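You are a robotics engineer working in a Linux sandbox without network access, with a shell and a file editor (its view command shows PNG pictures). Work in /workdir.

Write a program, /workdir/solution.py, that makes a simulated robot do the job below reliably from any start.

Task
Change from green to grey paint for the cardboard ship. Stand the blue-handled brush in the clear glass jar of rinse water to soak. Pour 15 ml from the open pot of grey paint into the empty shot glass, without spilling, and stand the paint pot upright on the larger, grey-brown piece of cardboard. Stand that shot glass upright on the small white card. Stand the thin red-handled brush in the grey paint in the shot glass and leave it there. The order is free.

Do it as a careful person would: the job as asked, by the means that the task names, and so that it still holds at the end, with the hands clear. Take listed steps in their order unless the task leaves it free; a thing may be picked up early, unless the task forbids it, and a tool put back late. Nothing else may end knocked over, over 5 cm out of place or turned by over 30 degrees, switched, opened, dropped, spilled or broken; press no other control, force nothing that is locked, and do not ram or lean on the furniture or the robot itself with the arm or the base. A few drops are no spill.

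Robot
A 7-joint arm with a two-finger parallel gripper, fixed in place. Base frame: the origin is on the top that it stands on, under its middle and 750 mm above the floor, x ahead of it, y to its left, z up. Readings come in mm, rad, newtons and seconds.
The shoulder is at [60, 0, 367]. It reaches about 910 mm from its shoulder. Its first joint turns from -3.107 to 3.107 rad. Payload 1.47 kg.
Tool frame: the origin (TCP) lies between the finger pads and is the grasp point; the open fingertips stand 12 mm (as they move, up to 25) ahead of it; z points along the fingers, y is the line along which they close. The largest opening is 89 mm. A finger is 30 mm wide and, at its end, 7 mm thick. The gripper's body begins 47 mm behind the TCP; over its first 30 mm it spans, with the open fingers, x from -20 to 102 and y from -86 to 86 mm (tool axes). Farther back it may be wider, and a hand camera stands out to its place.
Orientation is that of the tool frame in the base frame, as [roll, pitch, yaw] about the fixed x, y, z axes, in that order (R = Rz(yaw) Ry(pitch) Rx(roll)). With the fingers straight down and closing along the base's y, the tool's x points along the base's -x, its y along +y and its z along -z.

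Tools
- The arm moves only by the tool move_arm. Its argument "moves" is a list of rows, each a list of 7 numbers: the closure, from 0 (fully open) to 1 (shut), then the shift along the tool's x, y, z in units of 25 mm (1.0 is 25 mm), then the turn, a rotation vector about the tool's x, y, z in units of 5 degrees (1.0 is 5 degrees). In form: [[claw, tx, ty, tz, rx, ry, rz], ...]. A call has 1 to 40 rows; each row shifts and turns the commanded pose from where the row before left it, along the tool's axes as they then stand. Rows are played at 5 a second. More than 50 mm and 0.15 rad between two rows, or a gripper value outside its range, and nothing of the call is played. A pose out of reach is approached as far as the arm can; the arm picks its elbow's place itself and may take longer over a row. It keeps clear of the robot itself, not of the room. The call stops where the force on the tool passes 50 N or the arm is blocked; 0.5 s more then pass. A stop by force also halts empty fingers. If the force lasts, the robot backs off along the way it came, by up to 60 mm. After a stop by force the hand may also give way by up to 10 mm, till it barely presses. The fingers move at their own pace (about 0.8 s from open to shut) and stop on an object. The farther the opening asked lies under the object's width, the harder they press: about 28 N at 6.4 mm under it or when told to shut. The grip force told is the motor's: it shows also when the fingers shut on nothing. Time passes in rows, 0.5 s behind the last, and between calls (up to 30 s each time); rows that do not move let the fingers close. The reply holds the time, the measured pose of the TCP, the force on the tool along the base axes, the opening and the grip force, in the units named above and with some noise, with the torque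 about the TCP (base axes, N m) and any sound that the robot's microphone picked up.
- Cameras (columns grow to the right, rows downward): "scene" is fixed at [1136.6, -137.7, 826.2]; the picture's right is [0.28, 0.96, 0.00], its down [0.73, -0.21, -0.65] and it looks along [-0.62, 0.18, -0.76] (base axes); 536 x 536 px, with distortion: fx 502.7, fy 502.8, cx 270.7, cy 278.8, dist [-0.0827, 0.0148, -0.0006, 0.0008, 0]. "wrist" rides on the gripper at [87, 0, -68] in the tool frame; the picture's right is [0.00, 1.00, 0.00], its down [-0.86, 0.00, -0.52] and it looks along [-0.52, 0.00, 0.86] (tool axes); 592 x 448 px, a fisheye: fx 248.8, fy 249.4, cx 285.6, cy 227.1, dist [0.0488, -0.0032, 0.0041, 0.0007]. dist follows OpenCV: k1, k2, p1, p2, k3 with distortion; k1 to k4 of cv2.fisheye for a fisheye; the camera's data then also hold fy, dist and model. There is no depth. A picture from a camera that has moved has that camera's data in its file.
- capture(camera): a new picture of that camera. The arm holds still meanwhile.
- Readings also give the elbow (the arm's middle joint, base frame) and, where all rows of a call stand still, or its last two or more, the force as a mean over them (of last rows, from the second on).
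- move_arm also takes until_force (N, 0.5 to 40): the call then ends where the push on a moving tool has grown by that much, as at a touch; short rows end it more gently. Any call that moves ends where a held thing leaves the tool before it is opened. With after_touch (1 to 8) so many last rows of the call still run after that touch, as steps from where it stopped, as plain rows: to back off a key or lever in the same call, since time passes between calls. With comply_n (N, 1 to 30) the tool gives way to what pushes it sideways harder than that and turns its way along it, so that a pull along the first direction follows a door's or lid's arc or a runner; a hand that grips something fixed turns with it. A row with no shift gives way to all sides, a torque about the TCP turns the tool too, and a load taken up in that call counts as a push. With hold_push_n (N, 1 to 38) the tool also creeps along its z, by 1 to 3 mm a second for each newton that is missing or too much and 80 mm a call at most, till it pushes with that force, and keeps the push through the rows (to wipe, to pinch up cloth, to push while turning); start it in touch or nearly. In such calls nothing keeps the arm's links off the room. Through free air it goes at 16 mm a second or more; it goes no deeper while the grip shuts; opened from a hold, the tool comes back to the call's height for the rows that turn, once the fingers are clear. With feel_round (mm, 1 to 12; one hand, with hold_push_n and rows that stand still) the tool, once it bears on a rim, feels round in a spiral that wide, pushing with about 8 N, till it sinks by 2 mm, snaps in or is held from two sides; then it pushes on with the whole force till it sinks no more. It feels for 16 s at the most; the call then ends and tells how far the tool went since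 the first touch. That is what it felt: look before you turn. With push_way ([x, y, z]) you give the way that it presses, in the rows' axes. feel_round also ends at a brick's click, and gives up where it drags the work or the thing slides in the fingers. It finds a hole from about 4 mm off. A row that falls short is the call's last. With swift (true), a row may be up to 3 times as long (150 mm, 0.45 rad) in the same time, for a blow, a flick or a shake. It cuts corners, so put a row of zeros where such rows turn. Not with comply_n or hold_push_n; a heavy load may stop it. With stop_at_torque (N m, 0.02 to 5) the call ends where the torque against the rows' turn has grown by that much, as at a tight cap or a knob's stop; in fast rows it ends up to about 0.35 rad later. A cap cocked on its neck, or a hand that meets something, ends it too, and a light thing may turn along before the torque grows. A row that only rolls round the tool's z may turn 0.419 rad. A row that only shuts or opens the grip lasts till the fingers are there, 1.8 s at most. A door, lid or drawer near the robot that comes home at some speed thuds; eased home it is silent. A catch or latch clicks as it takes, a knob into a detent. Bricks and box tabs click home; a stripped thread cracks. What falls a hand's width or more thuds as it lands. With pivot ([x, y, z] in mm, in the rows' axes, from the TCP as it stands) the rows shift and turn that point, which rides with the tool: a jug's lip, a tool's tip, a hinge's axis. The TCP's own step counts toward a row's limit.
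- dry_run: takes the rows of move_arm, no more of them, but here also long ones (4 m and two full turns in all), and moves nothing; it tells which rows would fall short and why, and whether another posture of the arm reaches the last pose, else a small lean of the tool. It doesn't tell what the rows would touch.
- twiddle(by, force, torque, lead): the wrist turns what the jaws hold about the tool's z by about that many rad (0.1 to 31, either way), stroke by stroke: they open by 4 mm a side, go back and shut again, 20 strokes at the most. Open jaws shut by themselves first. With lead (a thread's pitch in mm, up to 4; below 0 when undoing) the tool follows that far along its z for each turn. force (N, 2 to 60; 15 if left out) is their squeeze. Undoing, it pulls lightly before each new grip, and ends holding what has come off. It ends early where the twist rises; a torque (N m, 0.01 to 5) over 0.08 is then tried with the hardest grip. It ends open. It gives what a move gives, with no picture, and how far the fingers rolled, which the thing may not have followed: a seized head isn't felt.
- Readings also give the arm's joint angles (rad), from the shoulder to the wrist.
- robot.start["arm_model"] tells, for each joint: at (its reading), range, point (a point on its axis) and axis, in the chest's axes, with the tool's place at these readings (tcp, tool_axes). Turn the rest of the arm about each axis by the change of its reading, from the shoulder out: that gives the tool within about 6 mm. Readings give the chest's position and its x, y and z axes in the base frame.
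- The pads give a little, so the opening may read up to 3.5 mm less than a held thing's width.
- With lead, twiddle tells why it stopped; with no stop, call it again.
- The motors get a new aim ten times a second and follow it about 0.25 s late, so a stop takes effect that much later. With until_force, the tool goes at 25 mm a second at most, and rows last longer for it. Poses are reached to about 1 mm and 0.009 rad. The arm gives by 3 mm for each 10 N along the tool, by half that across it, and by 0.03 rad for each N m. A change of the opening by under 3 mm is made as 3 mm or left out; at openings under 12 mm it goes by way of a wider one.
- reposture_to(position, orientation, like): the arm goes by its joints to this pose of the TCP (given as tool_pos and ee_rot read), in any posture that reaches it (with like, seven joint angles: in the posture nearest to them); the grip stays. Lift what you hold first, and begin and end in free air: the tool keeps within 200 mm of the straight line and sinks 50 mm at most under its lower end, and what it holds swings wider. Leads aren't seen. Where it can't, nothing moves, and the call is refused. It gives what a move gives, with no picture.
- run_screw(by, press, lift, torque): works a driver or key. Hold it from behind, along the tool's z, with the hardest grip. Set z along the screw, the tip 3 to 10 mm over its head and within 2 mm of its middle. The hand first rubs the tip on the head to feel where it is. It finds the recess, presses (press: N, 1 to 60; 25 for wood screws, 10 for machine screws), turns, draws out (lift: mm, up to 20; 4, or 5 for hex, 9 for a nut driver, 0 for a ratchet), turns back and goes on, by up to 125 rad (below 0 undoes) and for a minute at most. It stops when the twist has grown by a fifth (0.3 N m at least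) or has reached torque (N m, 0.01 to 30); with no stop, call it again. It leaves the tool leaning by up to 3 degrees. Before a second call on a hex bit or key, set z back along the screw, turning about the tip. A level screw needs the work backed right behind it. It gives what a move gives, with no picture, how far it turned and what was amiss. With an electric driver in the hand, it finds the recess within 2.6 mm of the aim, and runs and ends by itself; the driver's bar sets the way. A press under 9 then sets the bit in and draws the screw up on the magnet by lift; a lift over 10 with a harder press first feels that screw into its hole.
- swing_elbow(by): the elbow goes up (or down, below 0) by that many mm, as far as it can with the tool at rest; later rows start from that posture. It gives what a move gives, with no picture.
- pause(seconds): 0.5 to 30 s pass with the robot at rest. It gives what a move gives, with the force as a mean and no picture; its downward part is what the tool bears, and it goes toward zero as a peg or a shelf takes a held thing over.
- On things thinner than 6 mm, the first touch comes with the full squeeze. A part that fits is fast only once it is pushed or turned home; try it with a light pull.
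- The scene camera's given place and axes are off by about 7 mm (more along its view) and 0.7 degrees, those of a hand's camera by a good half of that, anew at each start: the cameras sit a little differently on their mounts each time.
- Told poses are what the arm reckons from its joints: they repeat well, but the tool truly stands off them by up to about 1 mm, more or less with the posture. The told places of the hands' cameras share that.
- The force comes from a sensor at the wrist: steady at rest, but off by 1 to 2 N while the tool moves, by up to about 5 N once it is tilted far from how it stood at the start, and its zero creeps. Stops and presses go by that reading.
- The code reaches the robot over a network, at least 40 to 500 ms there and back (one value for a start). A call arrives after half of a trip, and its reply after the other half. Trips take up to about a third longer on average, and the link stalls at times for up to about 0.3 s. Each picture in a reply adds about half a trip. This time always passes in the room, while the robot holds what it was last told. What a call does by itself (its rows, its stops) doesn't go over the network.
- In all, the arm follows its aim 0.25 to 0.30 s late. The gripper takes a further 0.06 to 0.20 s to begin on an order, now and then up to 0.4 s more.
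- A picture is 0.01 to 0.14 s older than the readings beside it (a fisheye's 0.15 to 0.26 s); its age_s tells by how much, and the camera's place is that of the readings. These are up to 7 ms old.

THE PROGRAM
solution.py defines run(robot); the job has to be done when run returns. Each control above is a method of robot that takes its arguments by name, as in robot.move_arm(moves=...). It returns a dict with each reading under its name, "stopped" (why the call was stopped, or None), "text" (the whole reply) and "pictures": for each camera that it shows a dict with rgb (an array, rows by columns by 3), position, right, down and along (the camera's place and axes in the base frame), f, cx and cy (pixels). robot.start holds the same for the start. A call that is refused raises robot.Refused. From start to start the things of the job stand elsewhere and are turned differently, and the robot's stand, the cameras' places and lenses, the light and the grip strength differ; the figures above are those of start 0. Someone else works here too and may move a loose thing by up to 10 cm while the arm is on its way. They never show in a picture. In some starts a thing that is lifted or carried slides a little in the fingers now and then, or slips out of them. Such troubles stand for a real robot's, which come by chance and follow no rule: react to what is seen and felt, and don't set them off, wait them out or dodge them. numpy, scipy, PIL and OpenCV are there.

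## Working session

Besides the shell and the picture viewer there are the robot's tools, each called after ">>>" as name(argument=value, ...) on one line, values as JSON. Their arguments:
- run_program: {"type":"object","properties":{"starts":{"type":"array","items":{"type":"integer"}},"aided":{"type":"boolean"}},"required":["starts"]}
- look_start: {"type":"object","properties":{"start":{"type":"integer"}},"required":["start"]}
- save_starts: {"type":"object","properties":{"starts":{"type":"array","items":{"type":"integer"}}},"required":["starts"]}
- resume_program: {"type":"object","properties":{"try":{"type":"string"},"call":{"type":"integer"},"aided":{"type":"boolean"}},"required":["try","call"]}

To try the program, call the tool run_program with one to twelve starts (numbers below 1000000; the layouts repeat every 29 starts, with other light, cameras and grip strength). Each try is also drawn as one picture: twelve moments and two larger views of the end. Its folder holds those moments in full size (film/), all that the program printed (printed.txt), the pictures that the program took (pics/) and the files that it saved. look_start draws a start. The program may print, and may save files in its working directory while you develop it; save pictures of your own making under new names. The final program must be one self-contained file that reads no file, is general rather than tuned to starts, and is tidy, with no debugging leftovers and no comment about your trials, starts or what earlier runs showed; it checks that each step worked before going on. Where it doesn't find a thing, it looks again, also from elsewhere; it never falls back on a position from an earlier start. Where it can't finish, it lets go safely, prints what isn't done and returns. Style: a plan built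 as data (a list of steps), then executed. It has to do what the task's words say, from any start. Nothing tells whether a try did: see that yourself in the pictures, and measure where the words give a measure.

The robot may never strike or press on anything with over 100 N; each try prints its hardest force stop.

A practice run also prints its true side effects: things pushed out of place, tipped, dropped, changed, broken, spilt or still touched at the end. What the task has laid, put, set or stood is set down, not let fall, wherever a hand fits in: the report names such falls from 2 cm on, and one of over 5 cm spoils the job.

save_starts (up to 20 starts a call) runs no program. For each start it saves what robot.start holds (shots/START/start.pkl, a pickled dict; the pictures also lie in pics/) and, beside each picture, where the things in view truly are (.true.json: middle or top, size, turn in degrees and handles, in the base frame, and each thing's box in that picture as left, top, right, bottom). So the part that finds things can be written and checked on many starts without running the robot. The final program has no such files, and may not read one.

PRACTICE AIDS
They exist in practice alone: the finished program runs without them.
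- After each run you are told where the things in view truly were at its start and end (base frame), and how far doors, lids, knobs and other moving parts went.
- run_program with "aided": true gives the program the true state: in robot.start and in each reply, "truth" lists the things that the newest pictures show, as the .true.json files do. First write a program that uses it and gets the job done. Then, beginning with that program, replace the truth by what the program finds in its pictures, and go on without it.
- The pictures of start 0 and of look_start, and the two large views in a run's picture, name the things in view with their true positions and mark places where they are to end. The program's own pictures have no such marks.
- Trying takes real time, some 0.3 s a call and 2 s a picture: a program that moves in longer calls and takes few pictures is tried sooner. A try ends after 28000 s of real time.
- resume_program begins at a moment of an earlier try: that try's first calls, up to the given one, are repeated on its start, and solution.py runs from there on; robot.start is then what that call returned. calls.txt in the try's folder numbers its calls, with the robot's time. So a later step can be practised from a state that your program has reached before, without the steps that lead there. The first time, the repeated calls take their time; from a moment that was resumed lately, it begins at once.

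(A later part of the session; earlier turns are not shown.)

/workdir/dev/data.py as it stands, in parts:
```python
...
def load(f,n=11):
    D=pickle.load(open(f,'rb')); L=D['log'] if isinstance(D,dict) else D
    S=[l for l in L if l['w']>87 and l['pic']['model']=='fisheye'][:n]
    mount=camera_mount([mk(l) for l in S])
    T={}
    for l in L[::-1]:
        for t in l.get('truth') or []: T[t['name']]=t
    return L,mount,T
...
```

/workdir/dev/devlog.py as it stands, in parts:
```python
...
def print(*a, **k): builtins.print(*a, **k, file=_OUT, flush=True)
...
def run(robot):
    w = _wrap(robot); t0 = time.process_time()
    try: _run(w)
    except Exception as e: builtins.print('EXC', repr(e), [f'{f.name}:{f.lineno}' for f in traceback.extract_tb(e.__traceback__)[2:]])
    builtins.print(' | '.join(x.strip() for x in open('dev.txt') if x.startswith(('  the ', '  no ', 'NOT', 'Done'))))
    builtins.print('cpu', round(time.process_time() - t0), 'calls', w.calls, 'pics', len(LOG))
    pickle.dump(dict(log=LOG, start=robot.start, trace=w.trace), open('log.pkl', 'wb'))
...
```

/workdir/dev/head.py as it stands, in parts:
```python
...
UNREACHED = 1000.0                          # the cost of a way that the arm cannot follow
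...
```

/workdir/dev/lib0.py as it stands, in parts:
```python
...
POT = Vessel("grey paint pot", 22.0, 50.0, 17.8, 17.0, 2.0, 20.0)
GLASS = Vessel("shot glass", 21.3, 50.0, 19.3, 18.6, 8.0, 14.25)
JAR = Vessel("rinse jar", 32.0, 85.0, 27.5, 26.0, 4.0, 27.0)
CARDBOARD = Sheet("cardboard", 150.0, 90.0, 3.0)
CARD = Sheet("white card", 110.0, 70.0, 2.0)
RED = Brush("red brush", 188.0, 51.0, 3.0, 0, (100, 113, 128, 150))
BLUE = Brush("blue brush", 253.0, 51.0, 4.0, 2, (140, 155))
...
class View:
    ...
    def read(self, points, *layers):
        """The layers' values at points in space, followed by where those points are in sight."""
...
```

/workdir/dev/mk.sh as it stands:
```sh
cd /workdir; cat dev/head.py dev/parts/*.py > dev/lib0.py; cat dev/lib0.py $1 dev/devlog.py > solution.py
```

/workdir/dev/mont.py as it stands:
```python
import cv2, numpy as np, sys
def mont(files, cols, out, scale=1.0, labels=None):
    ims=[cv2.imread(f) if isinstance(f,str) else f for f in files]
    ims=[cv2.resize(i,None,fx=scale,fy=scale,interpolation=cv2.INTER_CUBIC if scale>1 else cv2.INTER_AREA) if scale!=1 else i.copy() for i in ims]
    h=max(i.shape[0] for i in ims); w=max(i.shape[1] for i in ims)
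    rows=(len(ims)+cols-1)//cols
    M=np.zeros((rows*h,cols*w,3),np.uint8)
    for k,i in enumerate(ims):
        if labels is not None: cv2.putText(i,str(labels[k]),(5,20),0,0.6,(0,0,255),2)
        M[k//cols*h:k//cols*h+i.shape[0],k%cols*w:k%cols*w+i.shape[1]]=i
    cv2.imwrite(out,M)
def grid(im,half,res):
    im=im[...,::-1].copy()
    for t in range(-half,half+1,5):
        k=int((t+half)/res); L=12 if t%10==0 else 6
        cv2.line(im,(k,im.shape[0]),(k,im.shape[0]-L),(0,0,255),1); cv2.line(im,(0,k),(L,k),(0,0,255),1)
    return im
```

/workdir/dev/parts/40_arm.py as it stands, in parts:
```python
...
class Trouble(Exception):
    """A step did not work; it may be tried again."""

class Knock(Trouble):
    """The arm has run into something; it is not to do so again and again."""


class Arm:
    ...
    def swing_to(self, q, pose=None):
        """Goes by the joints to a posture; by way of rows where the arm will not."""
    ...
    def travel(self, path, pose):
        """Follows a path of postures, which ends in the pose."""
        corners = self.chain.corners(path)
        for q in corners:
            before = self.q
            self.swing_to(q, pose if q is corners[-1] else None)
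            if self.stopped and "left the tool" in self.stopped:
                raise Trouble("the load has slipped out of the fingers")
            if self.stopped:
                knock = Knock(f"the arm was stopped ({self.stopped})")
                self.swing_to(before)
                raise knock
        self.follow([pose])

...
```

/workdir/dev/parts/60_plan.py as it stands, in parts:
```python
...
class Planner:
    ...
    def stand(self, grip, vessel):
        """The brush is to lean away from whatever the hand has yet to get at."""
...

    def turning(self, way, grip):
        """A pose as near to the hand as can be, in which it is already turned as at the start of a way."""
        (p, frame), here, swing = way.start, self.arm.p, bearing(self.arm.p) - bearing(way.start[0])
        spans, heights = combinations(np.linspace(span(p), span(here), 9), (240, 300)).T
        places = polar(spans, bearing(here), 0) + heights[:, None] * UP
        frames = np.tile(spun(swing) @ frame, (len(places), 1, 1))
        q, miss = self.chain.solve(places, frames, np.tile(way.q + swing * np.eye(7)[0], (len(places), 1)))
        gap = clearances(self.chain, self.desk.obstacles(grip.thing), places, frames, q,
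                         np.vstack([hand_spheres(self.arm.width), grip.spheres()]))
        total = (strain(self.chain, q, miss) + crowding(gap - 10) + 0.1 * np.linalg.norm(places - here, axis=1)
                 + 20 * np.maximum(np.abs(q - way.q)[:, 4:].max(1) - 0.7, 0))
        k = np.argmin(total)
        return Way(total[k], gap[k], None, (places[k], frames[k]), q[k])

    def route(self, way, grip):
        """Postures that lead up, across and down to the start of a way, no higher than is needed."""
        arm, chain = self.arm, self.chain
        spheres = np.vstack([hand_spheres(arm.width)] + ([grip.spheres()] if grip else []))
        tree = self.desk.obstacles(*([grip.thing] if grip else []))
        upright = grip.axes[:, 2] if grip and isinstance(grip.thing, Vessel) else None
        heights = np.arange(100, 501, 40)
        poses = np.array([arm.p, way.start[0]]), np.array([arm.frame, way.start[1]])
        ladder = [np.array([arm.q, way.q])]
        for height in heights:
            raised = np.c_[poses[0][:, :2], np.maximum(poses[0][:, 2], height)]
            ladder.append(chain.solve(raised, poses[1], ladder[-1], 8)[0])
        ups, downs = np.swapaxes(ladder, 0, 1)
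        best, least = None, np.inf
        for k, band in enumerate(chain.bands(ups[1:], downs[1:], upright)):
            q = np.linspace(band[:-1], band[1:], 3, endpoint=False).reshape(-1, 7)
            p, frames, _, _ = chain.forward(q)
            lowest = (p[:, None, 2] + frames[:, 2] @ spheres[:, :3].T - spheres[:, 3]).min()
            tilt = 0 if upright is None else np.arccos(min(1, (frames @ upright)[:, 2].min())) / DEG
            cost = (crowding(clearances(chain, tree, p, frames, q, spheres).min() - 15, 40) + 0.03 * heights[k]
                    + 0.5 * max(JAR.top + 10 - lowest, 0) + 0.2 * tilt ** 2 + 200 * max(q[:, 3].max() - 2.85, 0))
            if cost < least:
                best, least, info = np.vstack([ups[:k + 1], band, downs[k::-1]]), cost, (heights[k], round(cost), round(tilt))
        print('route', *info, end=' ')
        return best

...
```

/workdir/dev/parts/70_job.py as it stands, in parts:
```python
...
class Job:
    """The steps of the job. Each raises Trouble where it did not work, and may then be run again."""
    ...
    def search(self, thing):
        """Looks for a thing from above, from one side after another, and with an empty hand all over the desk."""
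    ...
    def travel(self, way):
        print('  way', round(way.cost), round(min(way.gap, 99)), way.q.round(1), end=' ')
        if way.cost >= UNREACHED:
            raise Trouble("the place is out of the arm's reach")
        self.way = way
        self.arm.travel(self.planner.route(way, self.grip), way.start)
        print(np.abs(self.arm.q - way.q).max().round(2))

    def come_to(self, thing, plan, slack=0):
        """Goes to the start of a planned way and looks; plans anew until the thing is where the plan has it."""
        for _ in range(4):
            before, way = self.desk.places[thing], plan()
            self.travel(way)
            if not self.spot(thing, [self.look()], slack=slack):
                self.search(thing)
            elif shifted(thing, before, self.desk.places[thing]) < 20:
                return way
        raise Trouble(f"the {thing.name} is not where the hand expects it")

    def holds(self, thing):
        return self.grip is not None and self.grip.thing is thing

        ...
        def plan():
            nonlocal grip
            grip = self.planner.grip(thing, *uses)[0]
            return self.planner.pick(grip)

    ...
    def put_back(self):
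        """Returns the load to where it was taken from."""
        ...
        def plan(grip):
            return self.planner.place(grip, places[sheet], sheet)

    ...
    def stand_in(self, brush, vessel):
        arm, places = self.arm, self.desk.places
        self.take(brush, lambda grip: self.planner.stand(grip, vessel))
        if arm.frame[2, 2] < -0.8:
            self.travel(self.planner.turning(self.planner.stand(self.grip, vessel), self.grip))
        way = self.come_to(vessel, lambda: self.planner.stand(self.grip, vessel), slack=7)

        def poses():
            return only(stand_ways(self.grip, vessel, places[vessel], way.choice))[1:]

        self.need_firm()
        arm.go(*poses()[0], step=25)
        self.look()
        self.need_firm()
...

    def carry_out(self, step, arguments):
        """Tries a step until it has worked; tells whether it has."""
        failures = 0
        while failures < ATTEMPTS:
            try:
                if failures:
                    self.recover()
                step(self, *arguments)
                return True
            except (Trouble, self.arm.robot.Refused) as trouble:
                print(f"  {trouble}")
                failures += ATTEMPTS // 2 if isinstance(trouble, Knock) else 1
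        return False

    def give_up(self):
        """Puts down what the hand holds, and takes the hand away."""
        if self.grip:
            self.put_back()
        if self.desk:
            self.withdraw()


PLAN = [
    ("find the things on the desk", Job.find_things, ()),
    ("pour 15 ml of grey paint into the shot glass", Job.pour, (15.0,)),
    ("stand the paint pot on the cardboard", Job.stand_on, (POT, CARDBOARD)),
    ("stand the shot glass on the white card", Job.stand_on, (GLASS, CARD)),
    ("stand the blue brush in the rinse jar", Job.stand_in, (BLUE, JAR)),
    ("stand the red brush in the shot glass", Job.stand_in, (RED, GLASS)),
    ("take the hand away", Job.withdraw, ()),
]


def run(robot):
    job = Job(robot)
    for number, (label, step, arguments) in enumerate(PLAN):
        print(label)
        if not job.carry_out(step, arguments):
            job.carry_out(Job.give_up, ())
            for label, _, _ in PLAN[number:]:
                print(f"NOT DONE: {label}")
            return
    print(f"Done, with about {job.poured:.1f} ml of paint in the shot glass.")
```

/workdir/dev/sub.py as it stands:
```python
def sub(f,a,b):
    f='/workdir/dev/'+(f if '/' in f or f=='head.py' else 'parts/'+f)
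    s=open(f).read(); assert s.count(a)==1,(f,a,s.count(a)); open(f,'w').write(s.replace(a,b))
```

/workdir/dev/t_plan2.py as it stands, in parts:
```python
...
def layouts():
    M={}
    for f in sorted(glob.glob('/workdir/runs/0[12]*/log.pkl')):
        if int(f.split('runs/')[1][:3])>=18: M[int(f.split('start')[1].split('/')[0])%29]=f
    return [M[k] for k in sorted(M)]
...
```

```bash
cd /workdir/dev && sed -i 's/\[:3\])>=18/[:3])>=20/' t_plan2.py && (OMP_NUM_THREADS=1 python t_plan2.py 1 4 > /tmp/p0.txt 2>&1 &  OMP_NUM_THREADS=1 python t_plan2.py 3 4 > /tmp/p1.txt 2>&1; wait); cat /tmp/p0.txt /tmp/p1.txt | sort -n
```

```text
2 stay 338 MOVE 76 p52h40 2 1 |POT p45h30 4 6 11 |GL p52h40 2 2 |blu p0h140 12 T0:19 dq0.1 1 |red p0h100 3 T104:22 dq0.4 0 28s
4 stay 5 |POT p45h30 6 3 6 |GL p44h40 4 1 |blu p0h140 11 T0:19 dq0.0 9 |red p0h100 17 T235:33 dq0.5 0 25s
6 stay 1013 MOVE 108 p52h40 2 1 |POT p45h30 2 5 9 |GL p52h40 2 1 |blu p0h140 2 T0:19 dq0.0 4 |red p0h100 13 T238:31 dq0.0 0 30s
8 stay 4 |POT p45h30 22 4 8 |GL p44h40 1 1 |blu p0h140 12 T0:19 dq0.3 2 |red p22h108 18 T340:41 dq0.2 1 24s
10 stay 1020 MOVE 172 p52h40 3 1 |POT p45h30 5 6 3 |GL p52h40 2 1 |blu p0h140 13 T0:19 dq0.1 1 |red p0h100 75g11 T232:34 dq0.6 2 27s
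12 stay 7 |POT p45h30 10 7 14 |GL p44h40 6 3 |blu p0h140 10 T0:19 dq0.0 6 |red p0h113 35 T261:38 dq0.6 1 26s
14 stay 5 |POT p45h30 11 4 10 |GL p62h40 2 2 |blu p0h140 1 T0:19 dq0.2 1 |red p0h100 8 T140:24 dq0.6 1 19s
16 stay 4 |POT p45h30 5 6 10 |GL p44h40 1 1 |blu p0h140 11 T0:19 dq0.0 2 |red p0h100 4 T68:21 dq0.4 0 23s
18 stay 6 |POT p45h30 5 8 15 |GL p44h40 1 1 |blu p0h140 2 T0:19 dq0.1 6 |red Fp0h100 17 T180:30 dq0.4 10 21s
20 stay 12 |POT p45h30 4 13 21 |GL p52h40 7 2 |blu p0h155 19 T0:19 dq0.2 7 |red p0h100 6 T133:25 dq0.1 6 24s
22 stay 4 |POT p45h30 8 3 5 |GL p52h40 1 1 |blu p0h140 9 T0:19 dq0.0 1 |red p0h150 39g7 T174:28 dq0.4 0 20s
24 stay 7 |POT p45h30 5 6 12 |GL p38h40 6 4 |blu p0h140 11 T0:19 dq0.2 3 |red p0h113 39 T266:38 dq0.6 1 27s
26 stay 1016 MOVE 306 p52h40 3 3 |POT p45h30 1 7 8 |GL p52h40 5 1 |blu p0h140 1 T0:19 dq0.2 4 |red p0h100 32 T250:37 dq0.5 1 25s
```

>>> run_program(starts=[2,6,11,26,10,24,28,0], aided=true)

```text
start 2: the program ran to its end; ended at 350 s after 181 calls; force stops 0; side effects: none; picture: runs/024_start2/film.png
truly, at the start (base frame, mm): flat paint brush middle [528.0, 373.0, 4.0], turned 38.0 degrees; rinse jar middle [585.0, 130.0, 43.0], turned 167.0 degrees; grey paint pot middle [342.0, 373.0, 25.0], turned 177.0 degrees; empty shot glass middle [442.0, 561.0, 25.0], turned -65.0 degrees; cardboard test panel middle [258.0, 251.0, 1.0], turned -26.0 degrees; white name card middle [492.0, 683.0, 1.0], turned 94.0 degrees; round paint brush middle [433.0, 226.0, 3.0], turned 136.0 degrees; red paint pot cap middle [315.0, 18.0, 48.0], turned -135.0 degrees; red paint pot middle [315.0, 18.0, 25.0], turned -135.0 degrees
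truly, at the end (base frame, mm): flat paint brush middle [623.0, 138.0, 112.0], turned -167.0 degrees; rinse jar middle [585.0, 130.0, 43.0], turned 167.0 degrees; grey paint pot middle [258.0, 249.0, 27.0], turned 177.0 degrees; empty shot glass middle [492.0, 685.0, 26.0], turned -79.0 degrees; cardboard test panel middle [258.0, 251.0, 1.0], turned -26.0 degrees; white name card middle [492.0, 683.0, 1.0], turned 94.0 degrees; round paint brush middle [514.0, 720.0, 88.0], turned -121.0 degrees; red paint pot cap middle [315.0, 18.0, 48.0], turned -135.0 degrees; red paint pot middle [315.0, 18.0, 25.0], turned -135.0 degrees; red flag middle [705.0, 374.0, 188.0], turned -140.0 degrees
truly, parts that move: dryer switch slides from 0 (shut) to 22 (open) mm: -0 at the start, -0 to -0 on the way, -0 at the end; glue gun switch slides from 0 (shut) to 12 (open) mm: 0 at the start, 0 to 0 on the way, 0 at the end; hot glue stick in the gun slides from 0 (shut) to 46 (open) mm: 0 at the start, 0 to 0 on the way, 0 at the end; glue gun trigger slides from 0 (shut) to 11 (open) mm: -0 at the start, -0 to -0 on the way, -0 at the end; gun turret turns from 0 (shut) to 70 (open) degrees: 45 at the start, 45 to 45 on the way, 45 at the end
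Done, with about 14.7 ml of paint in the shot glass.
cpu 106 calls 181 pics 43

start 6: the program ran to its end; ended at 409 s after 224 calls; force stops 0; side effects: none; picture: runs/024_start6/film.png
truly, at the start (base frame, mm): flat paint brush middle [530.0, 274.0, 4.0], turned -35.0 degrees; rinse jar middle [465.0, 113.0, 43.0], turned 28.0 degrees; grey paint pot middle [334.0, 494.0, 25.0], turned 174.0 degrees; empty shot glass middle [570.0, 545.0, 25.0], turned 78.0 degrees; cardboard test panel middle [206.0, 340.0, 1.0], turned 144.0 degrees; white name card middle [441.0, 600.0, 1.0], turned -46.0 degrees; round paint brush middle [287.0, 187.0, 3.0], turned -115.0 degrees; red paint pot cap middle [350.0, 53.0, 48.0], turned -135.0 degrees; red paint pot middle [350.0, 53.0, 25.0], turned -135.0 degrees; red flag middle [740.0, 409.0, 188.0], turned -140.0 degrees
truly, at the end (base frame, mm): flat paint brush middle [502.0, 117.0, 113.0], turned -168.0 degrees; rinse jar middle [465.0, 113.0, 43.0], turned 28.0 degrees; grey paint pot middle [210.0, 336.0, 27.0], turned -78.0 degrees; empty shot glass middle [442.0, 601.0, 26.0], turned 71.0 degrees; cardboard test panel middle [206.0, 340.0, 1.0], turned 144.0 degrees; white name card middle [441.0, 600.0, 1.0], turned -46.0 degrees; round paint brush middle [435.0, 642.0, 88.0], turned -81.0 degrees; red paint pot cap middle [350.0, 53.0, 48.0], turned -135.0 degrees; red paint pot middle [350.0, 53.0, 25.0], turned -135.0 degrees
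truly, parts that move: dryer switch slides from 0 (shut) to 22 (open) mm: -0 at the start, -0 to -0 on the way, -0 at the end; hot glue stick in the gun slides from 0 (shut) to 46 (open) mm: 0 at the start, 0 to 0 on the way, 0 at the end; glue gun switch slides from 0 (shut) to 12 (open) mm: 0 at the start, 0 to 0 on the way, 0 at the end; glue gun trigger slides from 0 (shut) to 11 (open) mm: -0 at the start, -0 to -0 on the way, -0 at the end; gun turret turns from 0 (shut) to 70 (open) degrees: 45 at the start, 45 to 45 on the way, 45 at the end; top desk drawer slides from 0 (shut) to 360 (open) mm: 0 at the start, 0 to 0 on the way, 0 at the end
the grey paint pot has slid in the fingers | the load has slipped out of the fingers | Done, with about 15.8 ml of paint in the shot glass.
cpu 108 calls 223 pics 50

start 11: the program ran to its end; ended at 354 s after 187 calls; force stops 0; side effects: none; picture: runs/024_start11/film.png
truly, at the start (base frame, mm): flat paint brush middle [792.0, 33.0, 4.0], turned -86.0 degrees; rinse jar middle [657.0, -409.0, 43.0], turned 177.0 degrees; grey paint pot middle [638.0, -9.0, 25.0], turned 10.0 degrees; empty shot glass middle [912.0, 47.0, 25.0], turned 132.0 degrees; cardboard test panel middle [359.0, 107.0, 1.0], turned -133.0 degrees; white name card middle [706.0, 102.0, 1.0], turned -65.0 degrees; round paint brush middle [449.0, -290.0, 3.0], turned -104.0 degrees; green paint bottle cap middle [365.0, -410.0, 100.0], turned 180.0 degrees; red paint pot cap middle [285.0, -210.0, 48.0], turned 180.0 degrees; red paint pot middle [285.0, -210.0, 25.0], turned 180.0 degrees; green paint bottle middle [365.0, -410.0, 52.0], turned 180.0 degrees; grey paint pot cap middle [300.0, -320.0, 6.0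], turned -180.0 degrees
truly, at the end (base frame, mm): flat paint brush middle [689.0, -429.0, 112.0], turned 146.0 degrees; rinse jar middle [657.0, -409.0, 43.0], turned 177.0 degrees; grey paint pot middle [358.0, 107.0, 27.0], turned 55.0 degrees; empty shot glass middle [710.0, 101.0, 26.0], turned 90.0 degrees; cardboard test panel middle [359.0, 107.0, 1.0], turned -133.0 degrees; white name card middle [706.0, 102.0, 1.0], turned -65.0 degrees; round paint brush middle [750.0, 110.0, 87.0], turned -168.0 degrees; red paint pot cap middle [285.0, -210.0, 48.0], turned 180.0 degrees; red paint pot middle [285.0, -210.0, 25.0], turned 180.0 degrees; red flag middle [812.0, -234.0, 188.0], turned 174.0 degrees
truly, parts that move: dryer switch slides from 0 (shut) to 22 (open) mm: -0 at the start, -0 to -0 on the way, -0 at the end; gun turret turns from 0 (shut) to 70 (open) degrees: 45 at the start, 45 to 45 on the way, 45 at the end
Done, with about 14.3 ml of paint in the shot glass.
cpu 104 calls 187 pics 45

start 26: the program ran to its end; ended at 439 s after 207 calls; force stops 0; side effects: none; picture: runs/024_start26/film.png
truly, at the start (base frame, mm): flat paint brush middle [397.0, 286.0, 4.0], turned -130.0 degrees; rinse jar middle [474.0, -74.0, 43.0], turned -51.0 degrees; grey paint pot middle [392.0, 494.0, 25.0], turned -81.0 degrees; empty shot glass middle [552.0, 586.0, 25.0], turned -15.0 degrees; cardboard test panel middle [224.0, 392.0, 1.0], turned 60.0 degrees; white name card middle [501.0, 672.0, 1.0], turned 79.0 degrees; round paint brush middle [257.0, 81.0, 3.0], turned 69.0 degrees; red flag middle [634.0, 303.0, 188.0], turned -140.0 degrees; green paint bottle cap middle [442.0, -138.0, 100.0],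 turned -135.0 degrees; red paint pot cap middle [244.0, -53.0, 48.0], turned -135.0 degrees; green paint bottle middle [442.0, -138.0, 52.0], turned -135.0 degrees; cardboard ship middle [650.0, 318.0, 93.0], turned -140.0 degrees; red paint pot middle [244.0, -53.0, 25.0], turned -135.0 degrees; sponge middle [672.0, -35.0, 16.0]; grey paint pot cap middle [332.0, -120.0, 6.0], turned -135.0 degrees; gun turret middle [707.0, 379.0, 99.0], turned to 45.0 degrees (shut 0.0, open 70.0)
truly, at the end (base frame, mm): flat paint brush middle [512.0, -77.0, 113.0], turned 172.0 degrees; rinse jar middle [474.0, -74.0, 43.0], turned -51.0 degrees; grey paint pot middle [224.0, 392.0, 27.0], turned 4.0 degrees; empty shot glass middle [502.0, 674.0, 26.0], turned -30.0 degrees; cardboard test panel middle [224.0, 392.0, 1.0], turned 60.0 degrees; white name card middle [500.0, 672.0, 1.0], turned 79.0 degrees; round paint brush middle [524.0, 708.0, 88.0], turned -124.0 degrees; red flag middle [634.0, 303.0, 188.0], turned -140.0 degrees; shot glass of paint middle [603.0, 420.0, 25.0], turned -135.0 degrees
truly, parts that move: gun turret turns from 0 (shut) to 70 (open) degrees: 45 at the start, 45 to 45 on the way, 45 at the end; dryer switch slides from 0 (shut) to 22 (open) mm: -0 at the start, -0 to -0 on the way, -0 at the end; glue gun switch slides from 0 (shut) to 12 (open) mm: 0 at the start, 0 to 0 on the way, 0 at the end; glue gun trigger slides from 0 (shut) to 11 (open) mm: -0 at the start, -0 to -0 on the way, -0 at the end
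Done, with about 14.3 ml of paint in the shot glass.
cpu 99 calls 206 pics 45

start 10: the program ran to its end; ended at 397 s after 206 calls; force stops 0; side effects: none; picture: runs/024_start10/film.png
truly, at the start (base frame, mm): flat paint brush middle [637.0, -110.0, 4.0], turned -7.0 degrees; rinse jar middle [486.0, -400.0, 43.0], turned -16.0 degrees; grey paint pot middle [371.0, 99.0, 25.0], turned 69.0 degrees; empty shot glass middle [837.0, 7.0, 25.0], turned -95.0 degrees; cardboard test panel middle [534.0, 26.0, 1.0], turned 137.0 degrees; white name card middle [812.0, 137.0, 1.0], turned -36.0 degrees; round paint brush middle [221.0, -52.0, 3.0], turned 71.0 degrees
truly, at the end (base frame, mm): flat paint brush middle [743.0, -169.0, 96.0], turned 121.0 degrees; rinse jar middle [486.0, -400.0, 43.0], turned -16.0 degrees; grey paint pot middle [534.0, 27.0, 27.0], turned 58.0 degrees; empty shot glass middle [814.0, 138.0, 26.0], turned -91.0 degrees; cardboard test panel middle [534.0, 26.0, 1.0], turned 137.0 degrees; white name card middle [812.0, 137.0, 1.0], turned -36.0 degrees; round paint brush middle [221.0, -52.0, 3.0], turned 71.0 degrees; red flag middle [762.0, -235.0, 188.0], turned 174.0 degrees; red paint pot cap middle [235.0, -210.0, 48.0], turned 180.0 degrees
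truly, parts that move: dryer switch slides from 0 (shut) to 22 (open) mm: -0 at the start, -0 to -0 on the way, -0 at the end; gun turret turns from 0 (shut) to 70 (open) degrees: 45 at the start, 45 to 45 on the way, 45 at the end
the grey paint pot has slid in the fingers | the fingers did not close on the blue brush | the load has slipped out of the fingers | NOT DONE: stand the blue brush in the rinse jar | NOT DONE: stand the red brush in the shot glass | NOT DONE: take the hand away
cpu 112 calls 206 pics 44

start 24: the program ran to its end; ended at 355 s after 177 calls; force stops 0; side effects: none; picture: runs/024_start24/film.png
truly, at the start (base frame, mm): flat paint brush middle [637.0, -110.0, 4.0], turned -7.0 degrees; rinse jar middle [471.0, -316.0, 43.0], turned 106.0 degrees; grey paint pot middle [596.0, 102.0, 25.0], turned -6.0 degrees; empty shot glass middle [481.0, 102.0, 25.0], turned -25.0 degrees; cardboard test panel middle [359.0, 36.0, 1.0], turned 174.0 degrees; white name card middle [891.0, 34.0, 1.0], turned 23.0 degrees; round paint brush middle [231.0, -81.0, 3.0], turned 96.0 degrees
truly, at the end (base frame, mm): flat paint brush middle [500.0, -339.0, 113.0], turned 146.0 degrees; rinse jar middle [471.0, -316.0, 43.0], turned 106.0 degrees; grey paint pot middle [359.0, 36.0, 27.0], turned -4.0 degrees; empty shot glass middle [893.0, 35.0, 26.0], turned -120.0 degrees; cardboard test panel middle [359.0, 36.0, 1.0], turned 174.0 degrees; white name card middle [891.0, 34.0, 1.0], turned 23.0 degrees; round paint brush middle [932.0, 38.0, 87.0], turned -178.0 degrees; red flag middle [762.0, -234.0, 188.0], turned 174.0 degrees; red paint pot cap middle [235.0, -210.0, 48.0], turned 180.0 degrees; red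 paint pot middle [235.0, -210.0, 25.0], turned 180.0 degrees
truly, parts that move: dryer switch slides from 0 (shut) to 22 (open) mm: -0 at the start, -0 to -0 on the way, -0 at the end; gun turret turns from 0 (shut) to 70 (open) degrees: 45 at the start, 45 to 45 on the way, 45 at the end; glue gun trigger slides from 0 (shut) to 11 (open) mm: -0 at the start, -0 to -0 on the way, -0 at the end
the fingers did not close on the blue brush | Done, with about 15.1 ml of paint in the shot glass.
cpu 101 calls 177 pics 42

start 28: the program ran to its end; ended at 317 s after 164 calls; force stops 0; side effects: none; picture: runs/024_start28/film.png
truly, at the start (base frame, mm): flat paint brush middle [524.0, 412.0, 4.0], turned -143.0 degrees; rinse jar middle [494.0, 140.0, 43.0], turned 33.0 degrees; grey paint pot middle [402.0, 575.0, 25.0], turned 179.0 degrees; empty shot glass middle [330.0, 424.0, 25.0], turned -15.0 degrees; cardboard test panel middle [182.0, 344.0, 1.0], turned -97.0 degrees; white name card middle [606.0, 616.0, 1.0], turned -57.0 degrees; round paint brush middle [321.0, 196.0, 3.0], turned 52.0 degrees; red flag middle [705.0, 374.0, 188.0], turned -140.0 degrees; red paint pot cap middle [315.0, 18.0, 48.0], turned -135.0 degrees; green paint bottle cap middle [513.0, -67.0, 100.0], turned -135.0 degrees; red paint pot middle [315.0, 18.0, 25.0], turned -135.0 degrees; green paint bottle middle [513.0, -67.0, 52.0], turned -135.0 degrees; grey paint pot cap middle [403.0, -49.0, 6.0], turned -135.0 degrees; cardboard ship middle [720.0, 389.0, 93.0], turned -140.0 degrees
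truly, at the end (base frame, mm): flat paint brush middle [530.0, 148.0, 113.0], turned -165.0 degrees; rinse jar middle [494.0, 140.0, 43.0], turned 33.0 degrees; grey paint pot middle [181.0, 344.0, 27.0], turned -61.0 degrees; empty shot glass middle [606.0, 616.0, 26.0], turned -80.0 degrees; cardboard test panel middle [182.0, 344.0, 1.0], turned -97.0 degrees; white name card middle [606.0, 616.0, 1.0], turned -57.0 degrees; round paint brush middle [638.0, 651.0, 89.0], turned -132.0 degrees; red paint pot cap middle [315.0, 18.0, 48.0], turned -135.0 degrees; red flag middle [705.0, 374.0, 188.0], turned -140.0 degrees; red paint pot middle [315.0, 18.0, 25.0], turned -135.0 degrees
truly, parts that move: dryer switch slides from 0 (shut) to 22 (open) mm: -0 at the start, -0 to -0 on the way, -0 at the end; hot glue stick in the gun slides from 0 (shut) to 46 (open) mm: 0 at the start, 0 to 0 on the way, 0 at the end; glue gun trigger slides from 0 (shut) to 11 (open) mm: -0 at the start, -0 to -0 on the way, -0 at the end; glue gun switch slides from 0 (shut) to 12 (open) mm: 0 at the start, 0 to 0 on the way, 0 at the end; gun turret turns from 0 (shut) to 70 (open) degrees: 45 at the start, 45 to 45 on the way, 45 at the end
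Done, with about 15.3 ml of paint in the shot glass.
cpu 98 calls 162 pics 40

start 0: the program ran to its end; ended at 472 s after 195 calls; force stops 0; side effects: none; picture: runs/024_start0/film.png
truly, at the start (base frame, mm): flat paint brush middle [537.0, -110.0, 4.0], turned -7.0 degrees; rinse jar middle [394.0, -187.0, 43.0], turned -66.0 degrees; grey paint pot middle [658.0, 93.0, 25.0], turned -133.0 degrees; empty shot glass middle [757.0, 101.0, 25.0], turned 102.0 degrees; cardboard test panel middle [279.0, 21.0, 1.0], turned 117.0 degrees; white name card middle [888.0, 70.0, 1.0], turned 97.0 degrees; round paint brush middle [470.0, 14.0, 3.0], turned -108.0 degrees
truly, at the end (base frame, mm): flat paint brush middle [425.0, -207.0, 113.0], turned 152.0 degrees; rinse jar middle [394.0, -187.0, 43.0], turned -66.0 degrees; grey paint pot middle [282.0, 16.0, 27.0], turned 9.0 degrees; empty shot glass middle [886.0, 69.0, 26.0], turned 53.0 degrees; cardboard test panel middle [279.0, 21.0, 1.0], turned 117.0 degrees; white name card middle [888.0, 70.0, 1.0], turned 97.0 degrees; round paint brush middle [927.0, 72.0, 88.0], turned -175.0 degrees; red flag middle [662.0, -234.0, 188.0], turned 174.0 degrees; shot glass of paint middle [724.0, -129.0, 25.0], turned 180.0 degrees; cardboard ship middle [684.0, -235.0, 93.0], turned 174.0 degrees
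truly, parts that move: gun turret turns from 0 (shut) to 70 (open) degrees: 45 at the start, 45 to 45 on the way, 45 at the end; dryer switch slides from 0 (shut) to 22 (open) mm: -0 at the start, -0 to -0 on the way, -0 at the end
the shot glass has moved | Done, with about 14.9 ml of paint in the shot glass.
cpu 116 calls 195 pics 47
```

```bash
cd /workdir && sed -n '/stand the blue brush/,$p' runs/024_start10/dev.txt | cut -c1-150 | head -30; cd dev; python t_trace.py 024_start10 024_start6 024_start0 | cut -c1-240; grep -B8 -A3 "has moved" ../runs/024_start0/dev.txt | cut -c1-120;  grep -B4 -A3 "slipped" ../runs/024_start6/dev.txt | cut -c1-140; python - <<'E'
from data import *
for r in ('024_start10','024_start6'):
    D=pickle.load(open(f'/workdir/runs/{r}/log.pkl','rb'))
    k=[i for i,t in enumerate(D['trace']) if t['stopped'] and 'left' in t['stopped']][0]
    for t in D['trace'][k-7:k+1]:
        if t['tool_pos'] is not None: print(r,t['n'],t['name'],t['clock'],np.array(t['tool_pos']),'z',Rotation.from_euler('xyz',t['ee_rot']).as_matrix()[:,2],t['gripper_width'],[(x['centre'],x['tilt']) for x in t['truth'] or [] if 'paint brush' in x['name'] and np.linalg.norm(np.array(x['centre'])-t['tool_pos'])<250])
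E
```

```text
stand the blue brush in the rinse jar
  way 12 24 [-0.   0.6 -0.2  1.8  0.2  0.8  3. ] route 100 3 0 0.01
  spot blue brush 0.96 5.2 err [ 0.2 -0.3]
  touch True [1.1 0.  1.2] 24.5
  grip 0.0 [-0.6  0.2  0.5] inhand [-60.5  36.4   0.6] tilt 0 vs 0 0
  the fingers did not close on the blue brush
  way 26 20 [-0.   0.6 -0.2  1.8  0.2  0.8  3. ] route 100 3 0 0.01
  spot blue brush 0.37 81.7 err [-3.7  0.2]
  way 10 21 [-0.1  0.7 -0.1  1.5  0.1  0.9  3. ] route 100 3 0 0.01
  spot blue brush 0.96 6.2 err [ 1.5 -0. ]
  touch True [0.9 0.  1.4] 24.0
  grip 7.2 [-0.4  0.8  1.1] inhand [ 1.1 -0.8  1.1] tilt 1 vs 0 0
  seat [ 3.5  0.  -7.9] 0.25 7.2 inhand [-1.9 -1.   2.2] tilt 1 vs 3
  way 19 93 [ 0.3  0.7 -0.   1.7 -1.5  1.4  2.4] route 180 5 0 0.02
  way 2 30 [ 0.1  0.7 -0.   1.8 -1.5  1.4  2.4] route 300 9 0   [stop] 190 the held thing left the tool; the commanded pose is now the measured one
  the load has slipped out of the fingers
  way 15 48 [ 0.2  0.3 -0.   2.3 -1.7  0.5  2.3] route 100 3 0 0.01
  spot blue brush 0.79 443.5 err [ 46.5 -34.4]
  way 1430 -20 [-0.2  1.2 -0.1  0.7  0.   1.3  0.6]   the place is out of the arm's reach
  way 1430 -20 [-0.2  1.2 -0.1  0.7  0.   1.3  0.6]   the place is out of the arm's reach
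  way 1430 -20 [-0.2  1.2 -0.1  0.7  0.   1.3  0.6]   the place is out of the arm's reach
  way 1430 -20 [-0.2  1.2 -0.1  0.7  0.   1.3  0.6]   the place is out of the arm's reach
  way 1430 -20 [-0.2  1.2 -0.1  0.7  0.   1.3  0.6]   the place is out of the arm's reach
  way 1430 -20 [-0.2  1.2 -0.1  0.7  0.   1.3  0.6]   the place is out of the arm's reach
  way 1430 -20 [-0.2  1.2 -0.1  0.7  0.   1.3  0.6]   the place is out of the arm's reach
  way 1430 -20 [-0.2  1.2 -0.1  0.7  0.   1.3  0.6]   the place is out of the arm's reach
  way 16 99 [ 0.2 -0.2 -0.   2.4 -0.1  0.9  0.7] route 100 3 0 0.01
NOT DONE: stand the blue brush in the rinse jar
NOT DONE: stand the red brush in the shot glass
NOT DONE: take the hand away
== 024_start10
   slide 74 129.8 reposture_to grey paint pot [-4.4 -1.1  3.1] -> [-15.1  -0.1  13.6] w 43.5 z 180.3 tilt 2
   slide 79 137.2 reposture_to grey paint pot [-15.1  -0.1  13.6] -> [-14.2   0.9  15.5] w 43.2 z 131.0 tilt 1
   slide 88 151.0 reposture_to grey paint pot [-14.2   0.9  15.5] -> [-15.7   1.6  13.7] w 43.2 z 179.8 tilt 1
   slide 90 153.9 reposture_to grey paint pot [-15.7   1.6  13.7] -> [-16.3  -0.8  12.8] w 42.5 z 179.6 tilt 2
   slide 108 182.8 reposture_to grey paint pot [-3.4 -1.3  3.6] -> [-6.1 -0.2  1.6] w 42.5 z 180.4 tilt 4
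   moved 165 320.1 move_arm flat paint brush [ 637. -110.    4.] -7.0 -> [701. -81.   4.] -1.0 tilt 0 d 70.0 tcp [ 626. -104.  145.] 142.0 -> [ 624. -108.   33.] 32.0 last seen 163 w 24.5
   slide 187 359.5 reposture_to flat paint brush [-12.4  -0.8  22.1] -> [-13.9   0.8  22.8] w 7.2 z 239.3 tilt 81
   moved 189 362.9 reposture_to flat paint brush [ 695. -100.  223.] 111.0 -> [ 723. -134.  127.] 121.0 tilt 60 d 106.0 tcp [689. -81. 240.] 26.0 -> [689. -80. 300.] 80.0 last seen 188 w 0.0
   stop 190 363.6 the held thing left the tool; the commanded pose is now the measured one
   moved 190 363.6 reposture_to flat paint brush [ 723. -134.  127.] 121.0 -> [ 743. -169.   96.] 121.0 tilt 54 d 51.0 tcp [689. -80. 300.] 185.0 -> [689. -80. 300.] 185.0 last seen 189 w 0.0
== 024_start6
   slide 72 122.4 move_arm grey paint pot [-4.7  0.4  2.5] -> [-19.4   0.6  20. ] w 42.9 z 54.9 tilt 9
   slide 109 202.0 move_arm grey paint pot [-4.5 -0.2  2.2] -> [-6.   0.5  4.5] w 42.4 z 95.5 tilt 39
   slide 186 350.5 reposture_to round paint brush [-7.3  0.2 22. ] -> [-83.6   0.2  37.3] w 5.7 z 260.1 tilt 80
   stop 187 351.3 the held thing left the tool; the commanded pose is now the measured one
   moved 187 351.3 reposture_to round paint brush [487. 353. 171.] -151.0 -> [580. 403.   3.] -153.0 tilt 45 d 198.0 tcp [469. 343. 260.] 92.0 -> [468. 344. 260.] 91.0 last seen 186 w 0.0
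== 024_start0
   moved 47 105.3 move_arm empty shot glass [757. 101.  25.] 102.0 -> [802.  77.  25.] 100.0 tilt 0 d 51.0 tcp [710.  66. 146.] 135.0 -> [736.  84.  93.] 73.0 last seen 45 w 79.9
   moved 49 107.9 move_arm empty shot glass [802.  77.  25.] 100.0 -> [807.  75.  25.] 101.0 tilt 0 d 5.0 tcp [736.  84.  93.] 95.0 -> [713.  67. 146.] 151.0 last seen 47 w 79.9
find the things on the desk
  scores [0.71, 0.78, 0.47, 0.72, 0.77, np.float64(0.93), np.float64(0.89)]
pour 15 ml of grey paint into the shot glass
  way 2 32 [ 0.1  0.7  0.   1.8  0.7  0.3 -1.2] route 100 3 0 0.03
  spot shot glass 0.77 3.2 err [ 1.5 -1.2]
  spot shot glass 0.83 56.6 err [ 1.7 -1.4]
  the shot glass has moved
  way 1 64 [ 0.   0.8  0.   1.6  0.5  0.3 -0.9] route 100 3 0 0.01
  spot shot glass 0.76 0.3 err [ 1.5 -1.5]
  spot shot glass 0.86 0.2 err [ 1.4 -1.3]
  grip 5.9 [-0.   0.1 -0. ] inhand [-1.3  0.2 -0. ] tilt 1 vs 0 0
  seat [ 0.   0.  -2.3] 0.25 5.9 inhand [-1.4 -0.4  0.2] tilt 1 vs 1
  way 30 99 [ 0.9  0.7 -0.   2.5  0.3 -1.4  0. ] route 140 4 0 0.03
  way 0 30 [ 1.   0.9 -0.   2.3  0.3 -1.4  0. ] route 260 8 0   [stop] 187 the held thing left the tool; the commanded pose is now the measu
  the load has slipped out of the fingers
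  way 14 99 [ 0.7  0.2 -0.   2.4  0.   0.4 -0. ] route 100 3 0 0.01
  spot red brush 0.68 378.9 err [1.8 1.4]
  way 16 10 [ 0.7  0.9 -0.   1.3 -0.   1.   0.2] route 100 3 0 0.01
024_start10 184 reposture_to 354.1 [688.4 -80.4 179.2] z [ 0.  0. -1.] 7.2 [([701.0, -82.0, 157.0], 1)]
024_start10 185 reposture_to 355.2 [674.5 -84.2 187.4] z [-0.06 -0.16 -0.98] 7.2 [([685.0, -86.0, 164.0], 10)]
024_start10 186 reposture_to 357.6 [ 651.  -109.9  210.6] z [-0.08 -0.66 -0.75] 7.2 [([657.0, -118.0, 186.0], 41)]
024_start10 187 reposture_to 359.5 [688.8 -80.6 239.3] z [ 0.34 -0.93 -0.16] 7.2 [([695.0, -100.0, 222.0], 81)]
024_start10 188 move_arm 360.4 [688.8 -80.6 239.8] z [ 0.34 -0.93 -0.16] 7.2 [([695.0, -100.0, 223.0], 81)]
024_start10 189 reposture_to 362.9 [689.3 -80.  300.3] z [ 0.34 -0.93 -0.15] 0.0 [([723.0, -134.0, 127.0], 60)]
024_start10 190 reposture_to 363.6 [689.3 -80.3 300.3] z [ 0.34 -0.93 -0.16] 0.0 [([743.0, -169.0, 96.0], 54)]
024_start6 180 move_arm 341.3 [290.5 193.5  50.1] z [-0.  0. -1.] 5.9 [([502.0, 117.0, 113.0], 62), ([287.0, 186.0, 28.0], 1)]
024_start6 182 reposture_to 344.2 [290.8 193.9 139.8] z [-0.  0. -1.] 5.9 [([502.0, 117.0, 113.0], 62), ([288.0, 187.0, 118.0], 1)]
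024_start6 183 reposture_to 345.8 [410.3 307.  177.3] z [ 0.42  0.35 -0.84] 5.9 [([502.0, 117.0, 113.0], 62), ([416.0, 309.0, 155.0], 33)]
024_start6 184 reposture_to 347.9 [468.5 343.1 240.4] z [ 0.86  0.48 -0.19] 5.9 [([486.0, 353.0, 228.0], 80)]
024_start6 185 move_arm 348.7 [468.5 343.1 240.1] z [ 0.86  0.48 -0.19] 5.9 [([486.0, 353.0, 228.0], 79)]
024_start6 186 reposture_to 350.5 [468.6 343.  260.1] z [ 0.86  0.48 -0.19] 5.7 [([487.0, 353.0, 171.0], 80)]
024_start6 187 reposture_to 351.3 [468.4 344.  259.6] z [ 0.86  0.48 -0.19] 0.0 []
```

```bash
cd /workdir/dev && python - <<'E'
from sub import sub
s=open('parts/60_plan.py').read(); a=s.index('    def turning('); b=s.index('    def route(')
open('parts/60_plan.py','w').write(s[:a]+s[b:])
sub('70_job.py','''        if arm.frame[2, 2] < -0.8:
            self.travel(self.planner.turning(self.planner.stand(self.grip, vessel), self.grip))
''','')
sub('40_arm.py','''class Knock(Trouble):
    """The arm has run into something; it is not to do so again and again."""
''','''class Setback(Trouble):
    """Trouble that is worth only one more try, as when the arm has run into something."""
''')
sub('40_arm.py','''                knock = Knock(f"the arm was stopped ({self.stopped})")
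                self.swing_to(before)
                raise knock
''','''                setback = Setback(f"the arm was stopped ({self.stopped})")
                self.swing_to(before)
                raise setback
''')
sub('70_job.py','isinstance(trouble, Knock)','isinstance(trouble, Setback)')
sub('70_job.py','''raise Trouble("the place is out of the arm's reach")''','''raise Setback("the place is out of the arm's reach")''')
sub('70_job.py','''            before, way = self.desk.places[thing], plan()
            self.travel(way)
''','''            way = plan()
            if way.cost >= UNREACHED:
                self.search(thing)
                way = plan()
            before = self.desk.places[thing]
            self.travel(way)
''')
s=open('parts/70_job.py').read(); a=s.index('    def give_up(')
open('parts/70_job.py','w').write(s[:a]+'''    def give_up(self):
        """Puts down what the hand holds."""
        if self.grip:
            self.put_back()


@dataclass(frozen=True)
class Step:
    label: str
    action: object
    arguments: tuple = ()
    needs: tuple = ()       # the steps that have to be done before it


FINDING = Step("find the things on the desk", Job.find_things)
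POURING = Step("pour 15 ml of grey paint into the shot glass", Job.pour, (15.0,), (FINDING,))
SERVING = Step("stand the shot glass on the white card", Job.stand_on, (GLASS, CARD), (POURING,))
PLAN = [
    FINDING,
    POURING,
    Step("stand the paint pot on the cardboard", Job.stand_on, (POT, CARDBOARD), (POURING,)),
    SERVING,
    Step("stand the blue brush in the rinse jar", Job.stand_in, (BLUE, JAR), (FINDING,)),
    Step("stand the red brush in the shot glass", Job.stand_in, (RED, GLASS), (SERVING,)),
    Step("take the hand away", Job.withdraw, (), (FINDING,)),
]


def run(robot):
    job, done = Job(robot), []
    for step in PLAN:
        if all(need in done for need in step.needs):
            print(step.label)
            if job.carry_out(step.action, *step.arguments):
                done.append(step)
            elif not job.carry_out(Job.give_up):
                break
    for step in PLAN:
        if step not in done:
            print(f"NOT DONE: {step.label}")
    print(f"About {job.poured:.1f} ml of grey paint are in the shot glass.")
''')
sub('70_job.py','def carry_out(self, step, arguments):','def carry_out(self, action, *arguments):')
sub('70_job.py','                step(self, *arguments)','                action(self, *arguments)')
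s=open('devlog.py').read().replace("'NOT', 'Done'","'NOT', 'About'"); open('devlog.py','w').write(s)
E
sed -n '/def recover/,/def give_up/p' parts/70_job.py
```

```text
    def recover(self):
        """After trouble: notes a load that is gone, and puts down one that has slid far."""
        if self.way:
            self.planner.failed.append(self.way.start[0])
        if self.grip:
            self.arm.open_to(0)
            if not self.loaded():
                self.desk.lose(self.grip.thing, self.arm.p)
                self.grip = None
            elif not self.firm:
                self.put_back()

    def carry_out(self, action, *arguments):
        """Tries a step until it has worked; tells whether it has."""
        failures = 0
        while failures < ATTEMPTS:
            try:
                if failures:
                    self.recover()
                action(self, *arguments)
                return True
            except (Trouble, self.arm.robot.Refused) as trouble:
                print(f"  {trouble}")
                failures += ATTEMPTS // 2 if isinstance(trouble, Setback) else 1
        return False

    def give_up(self):
```

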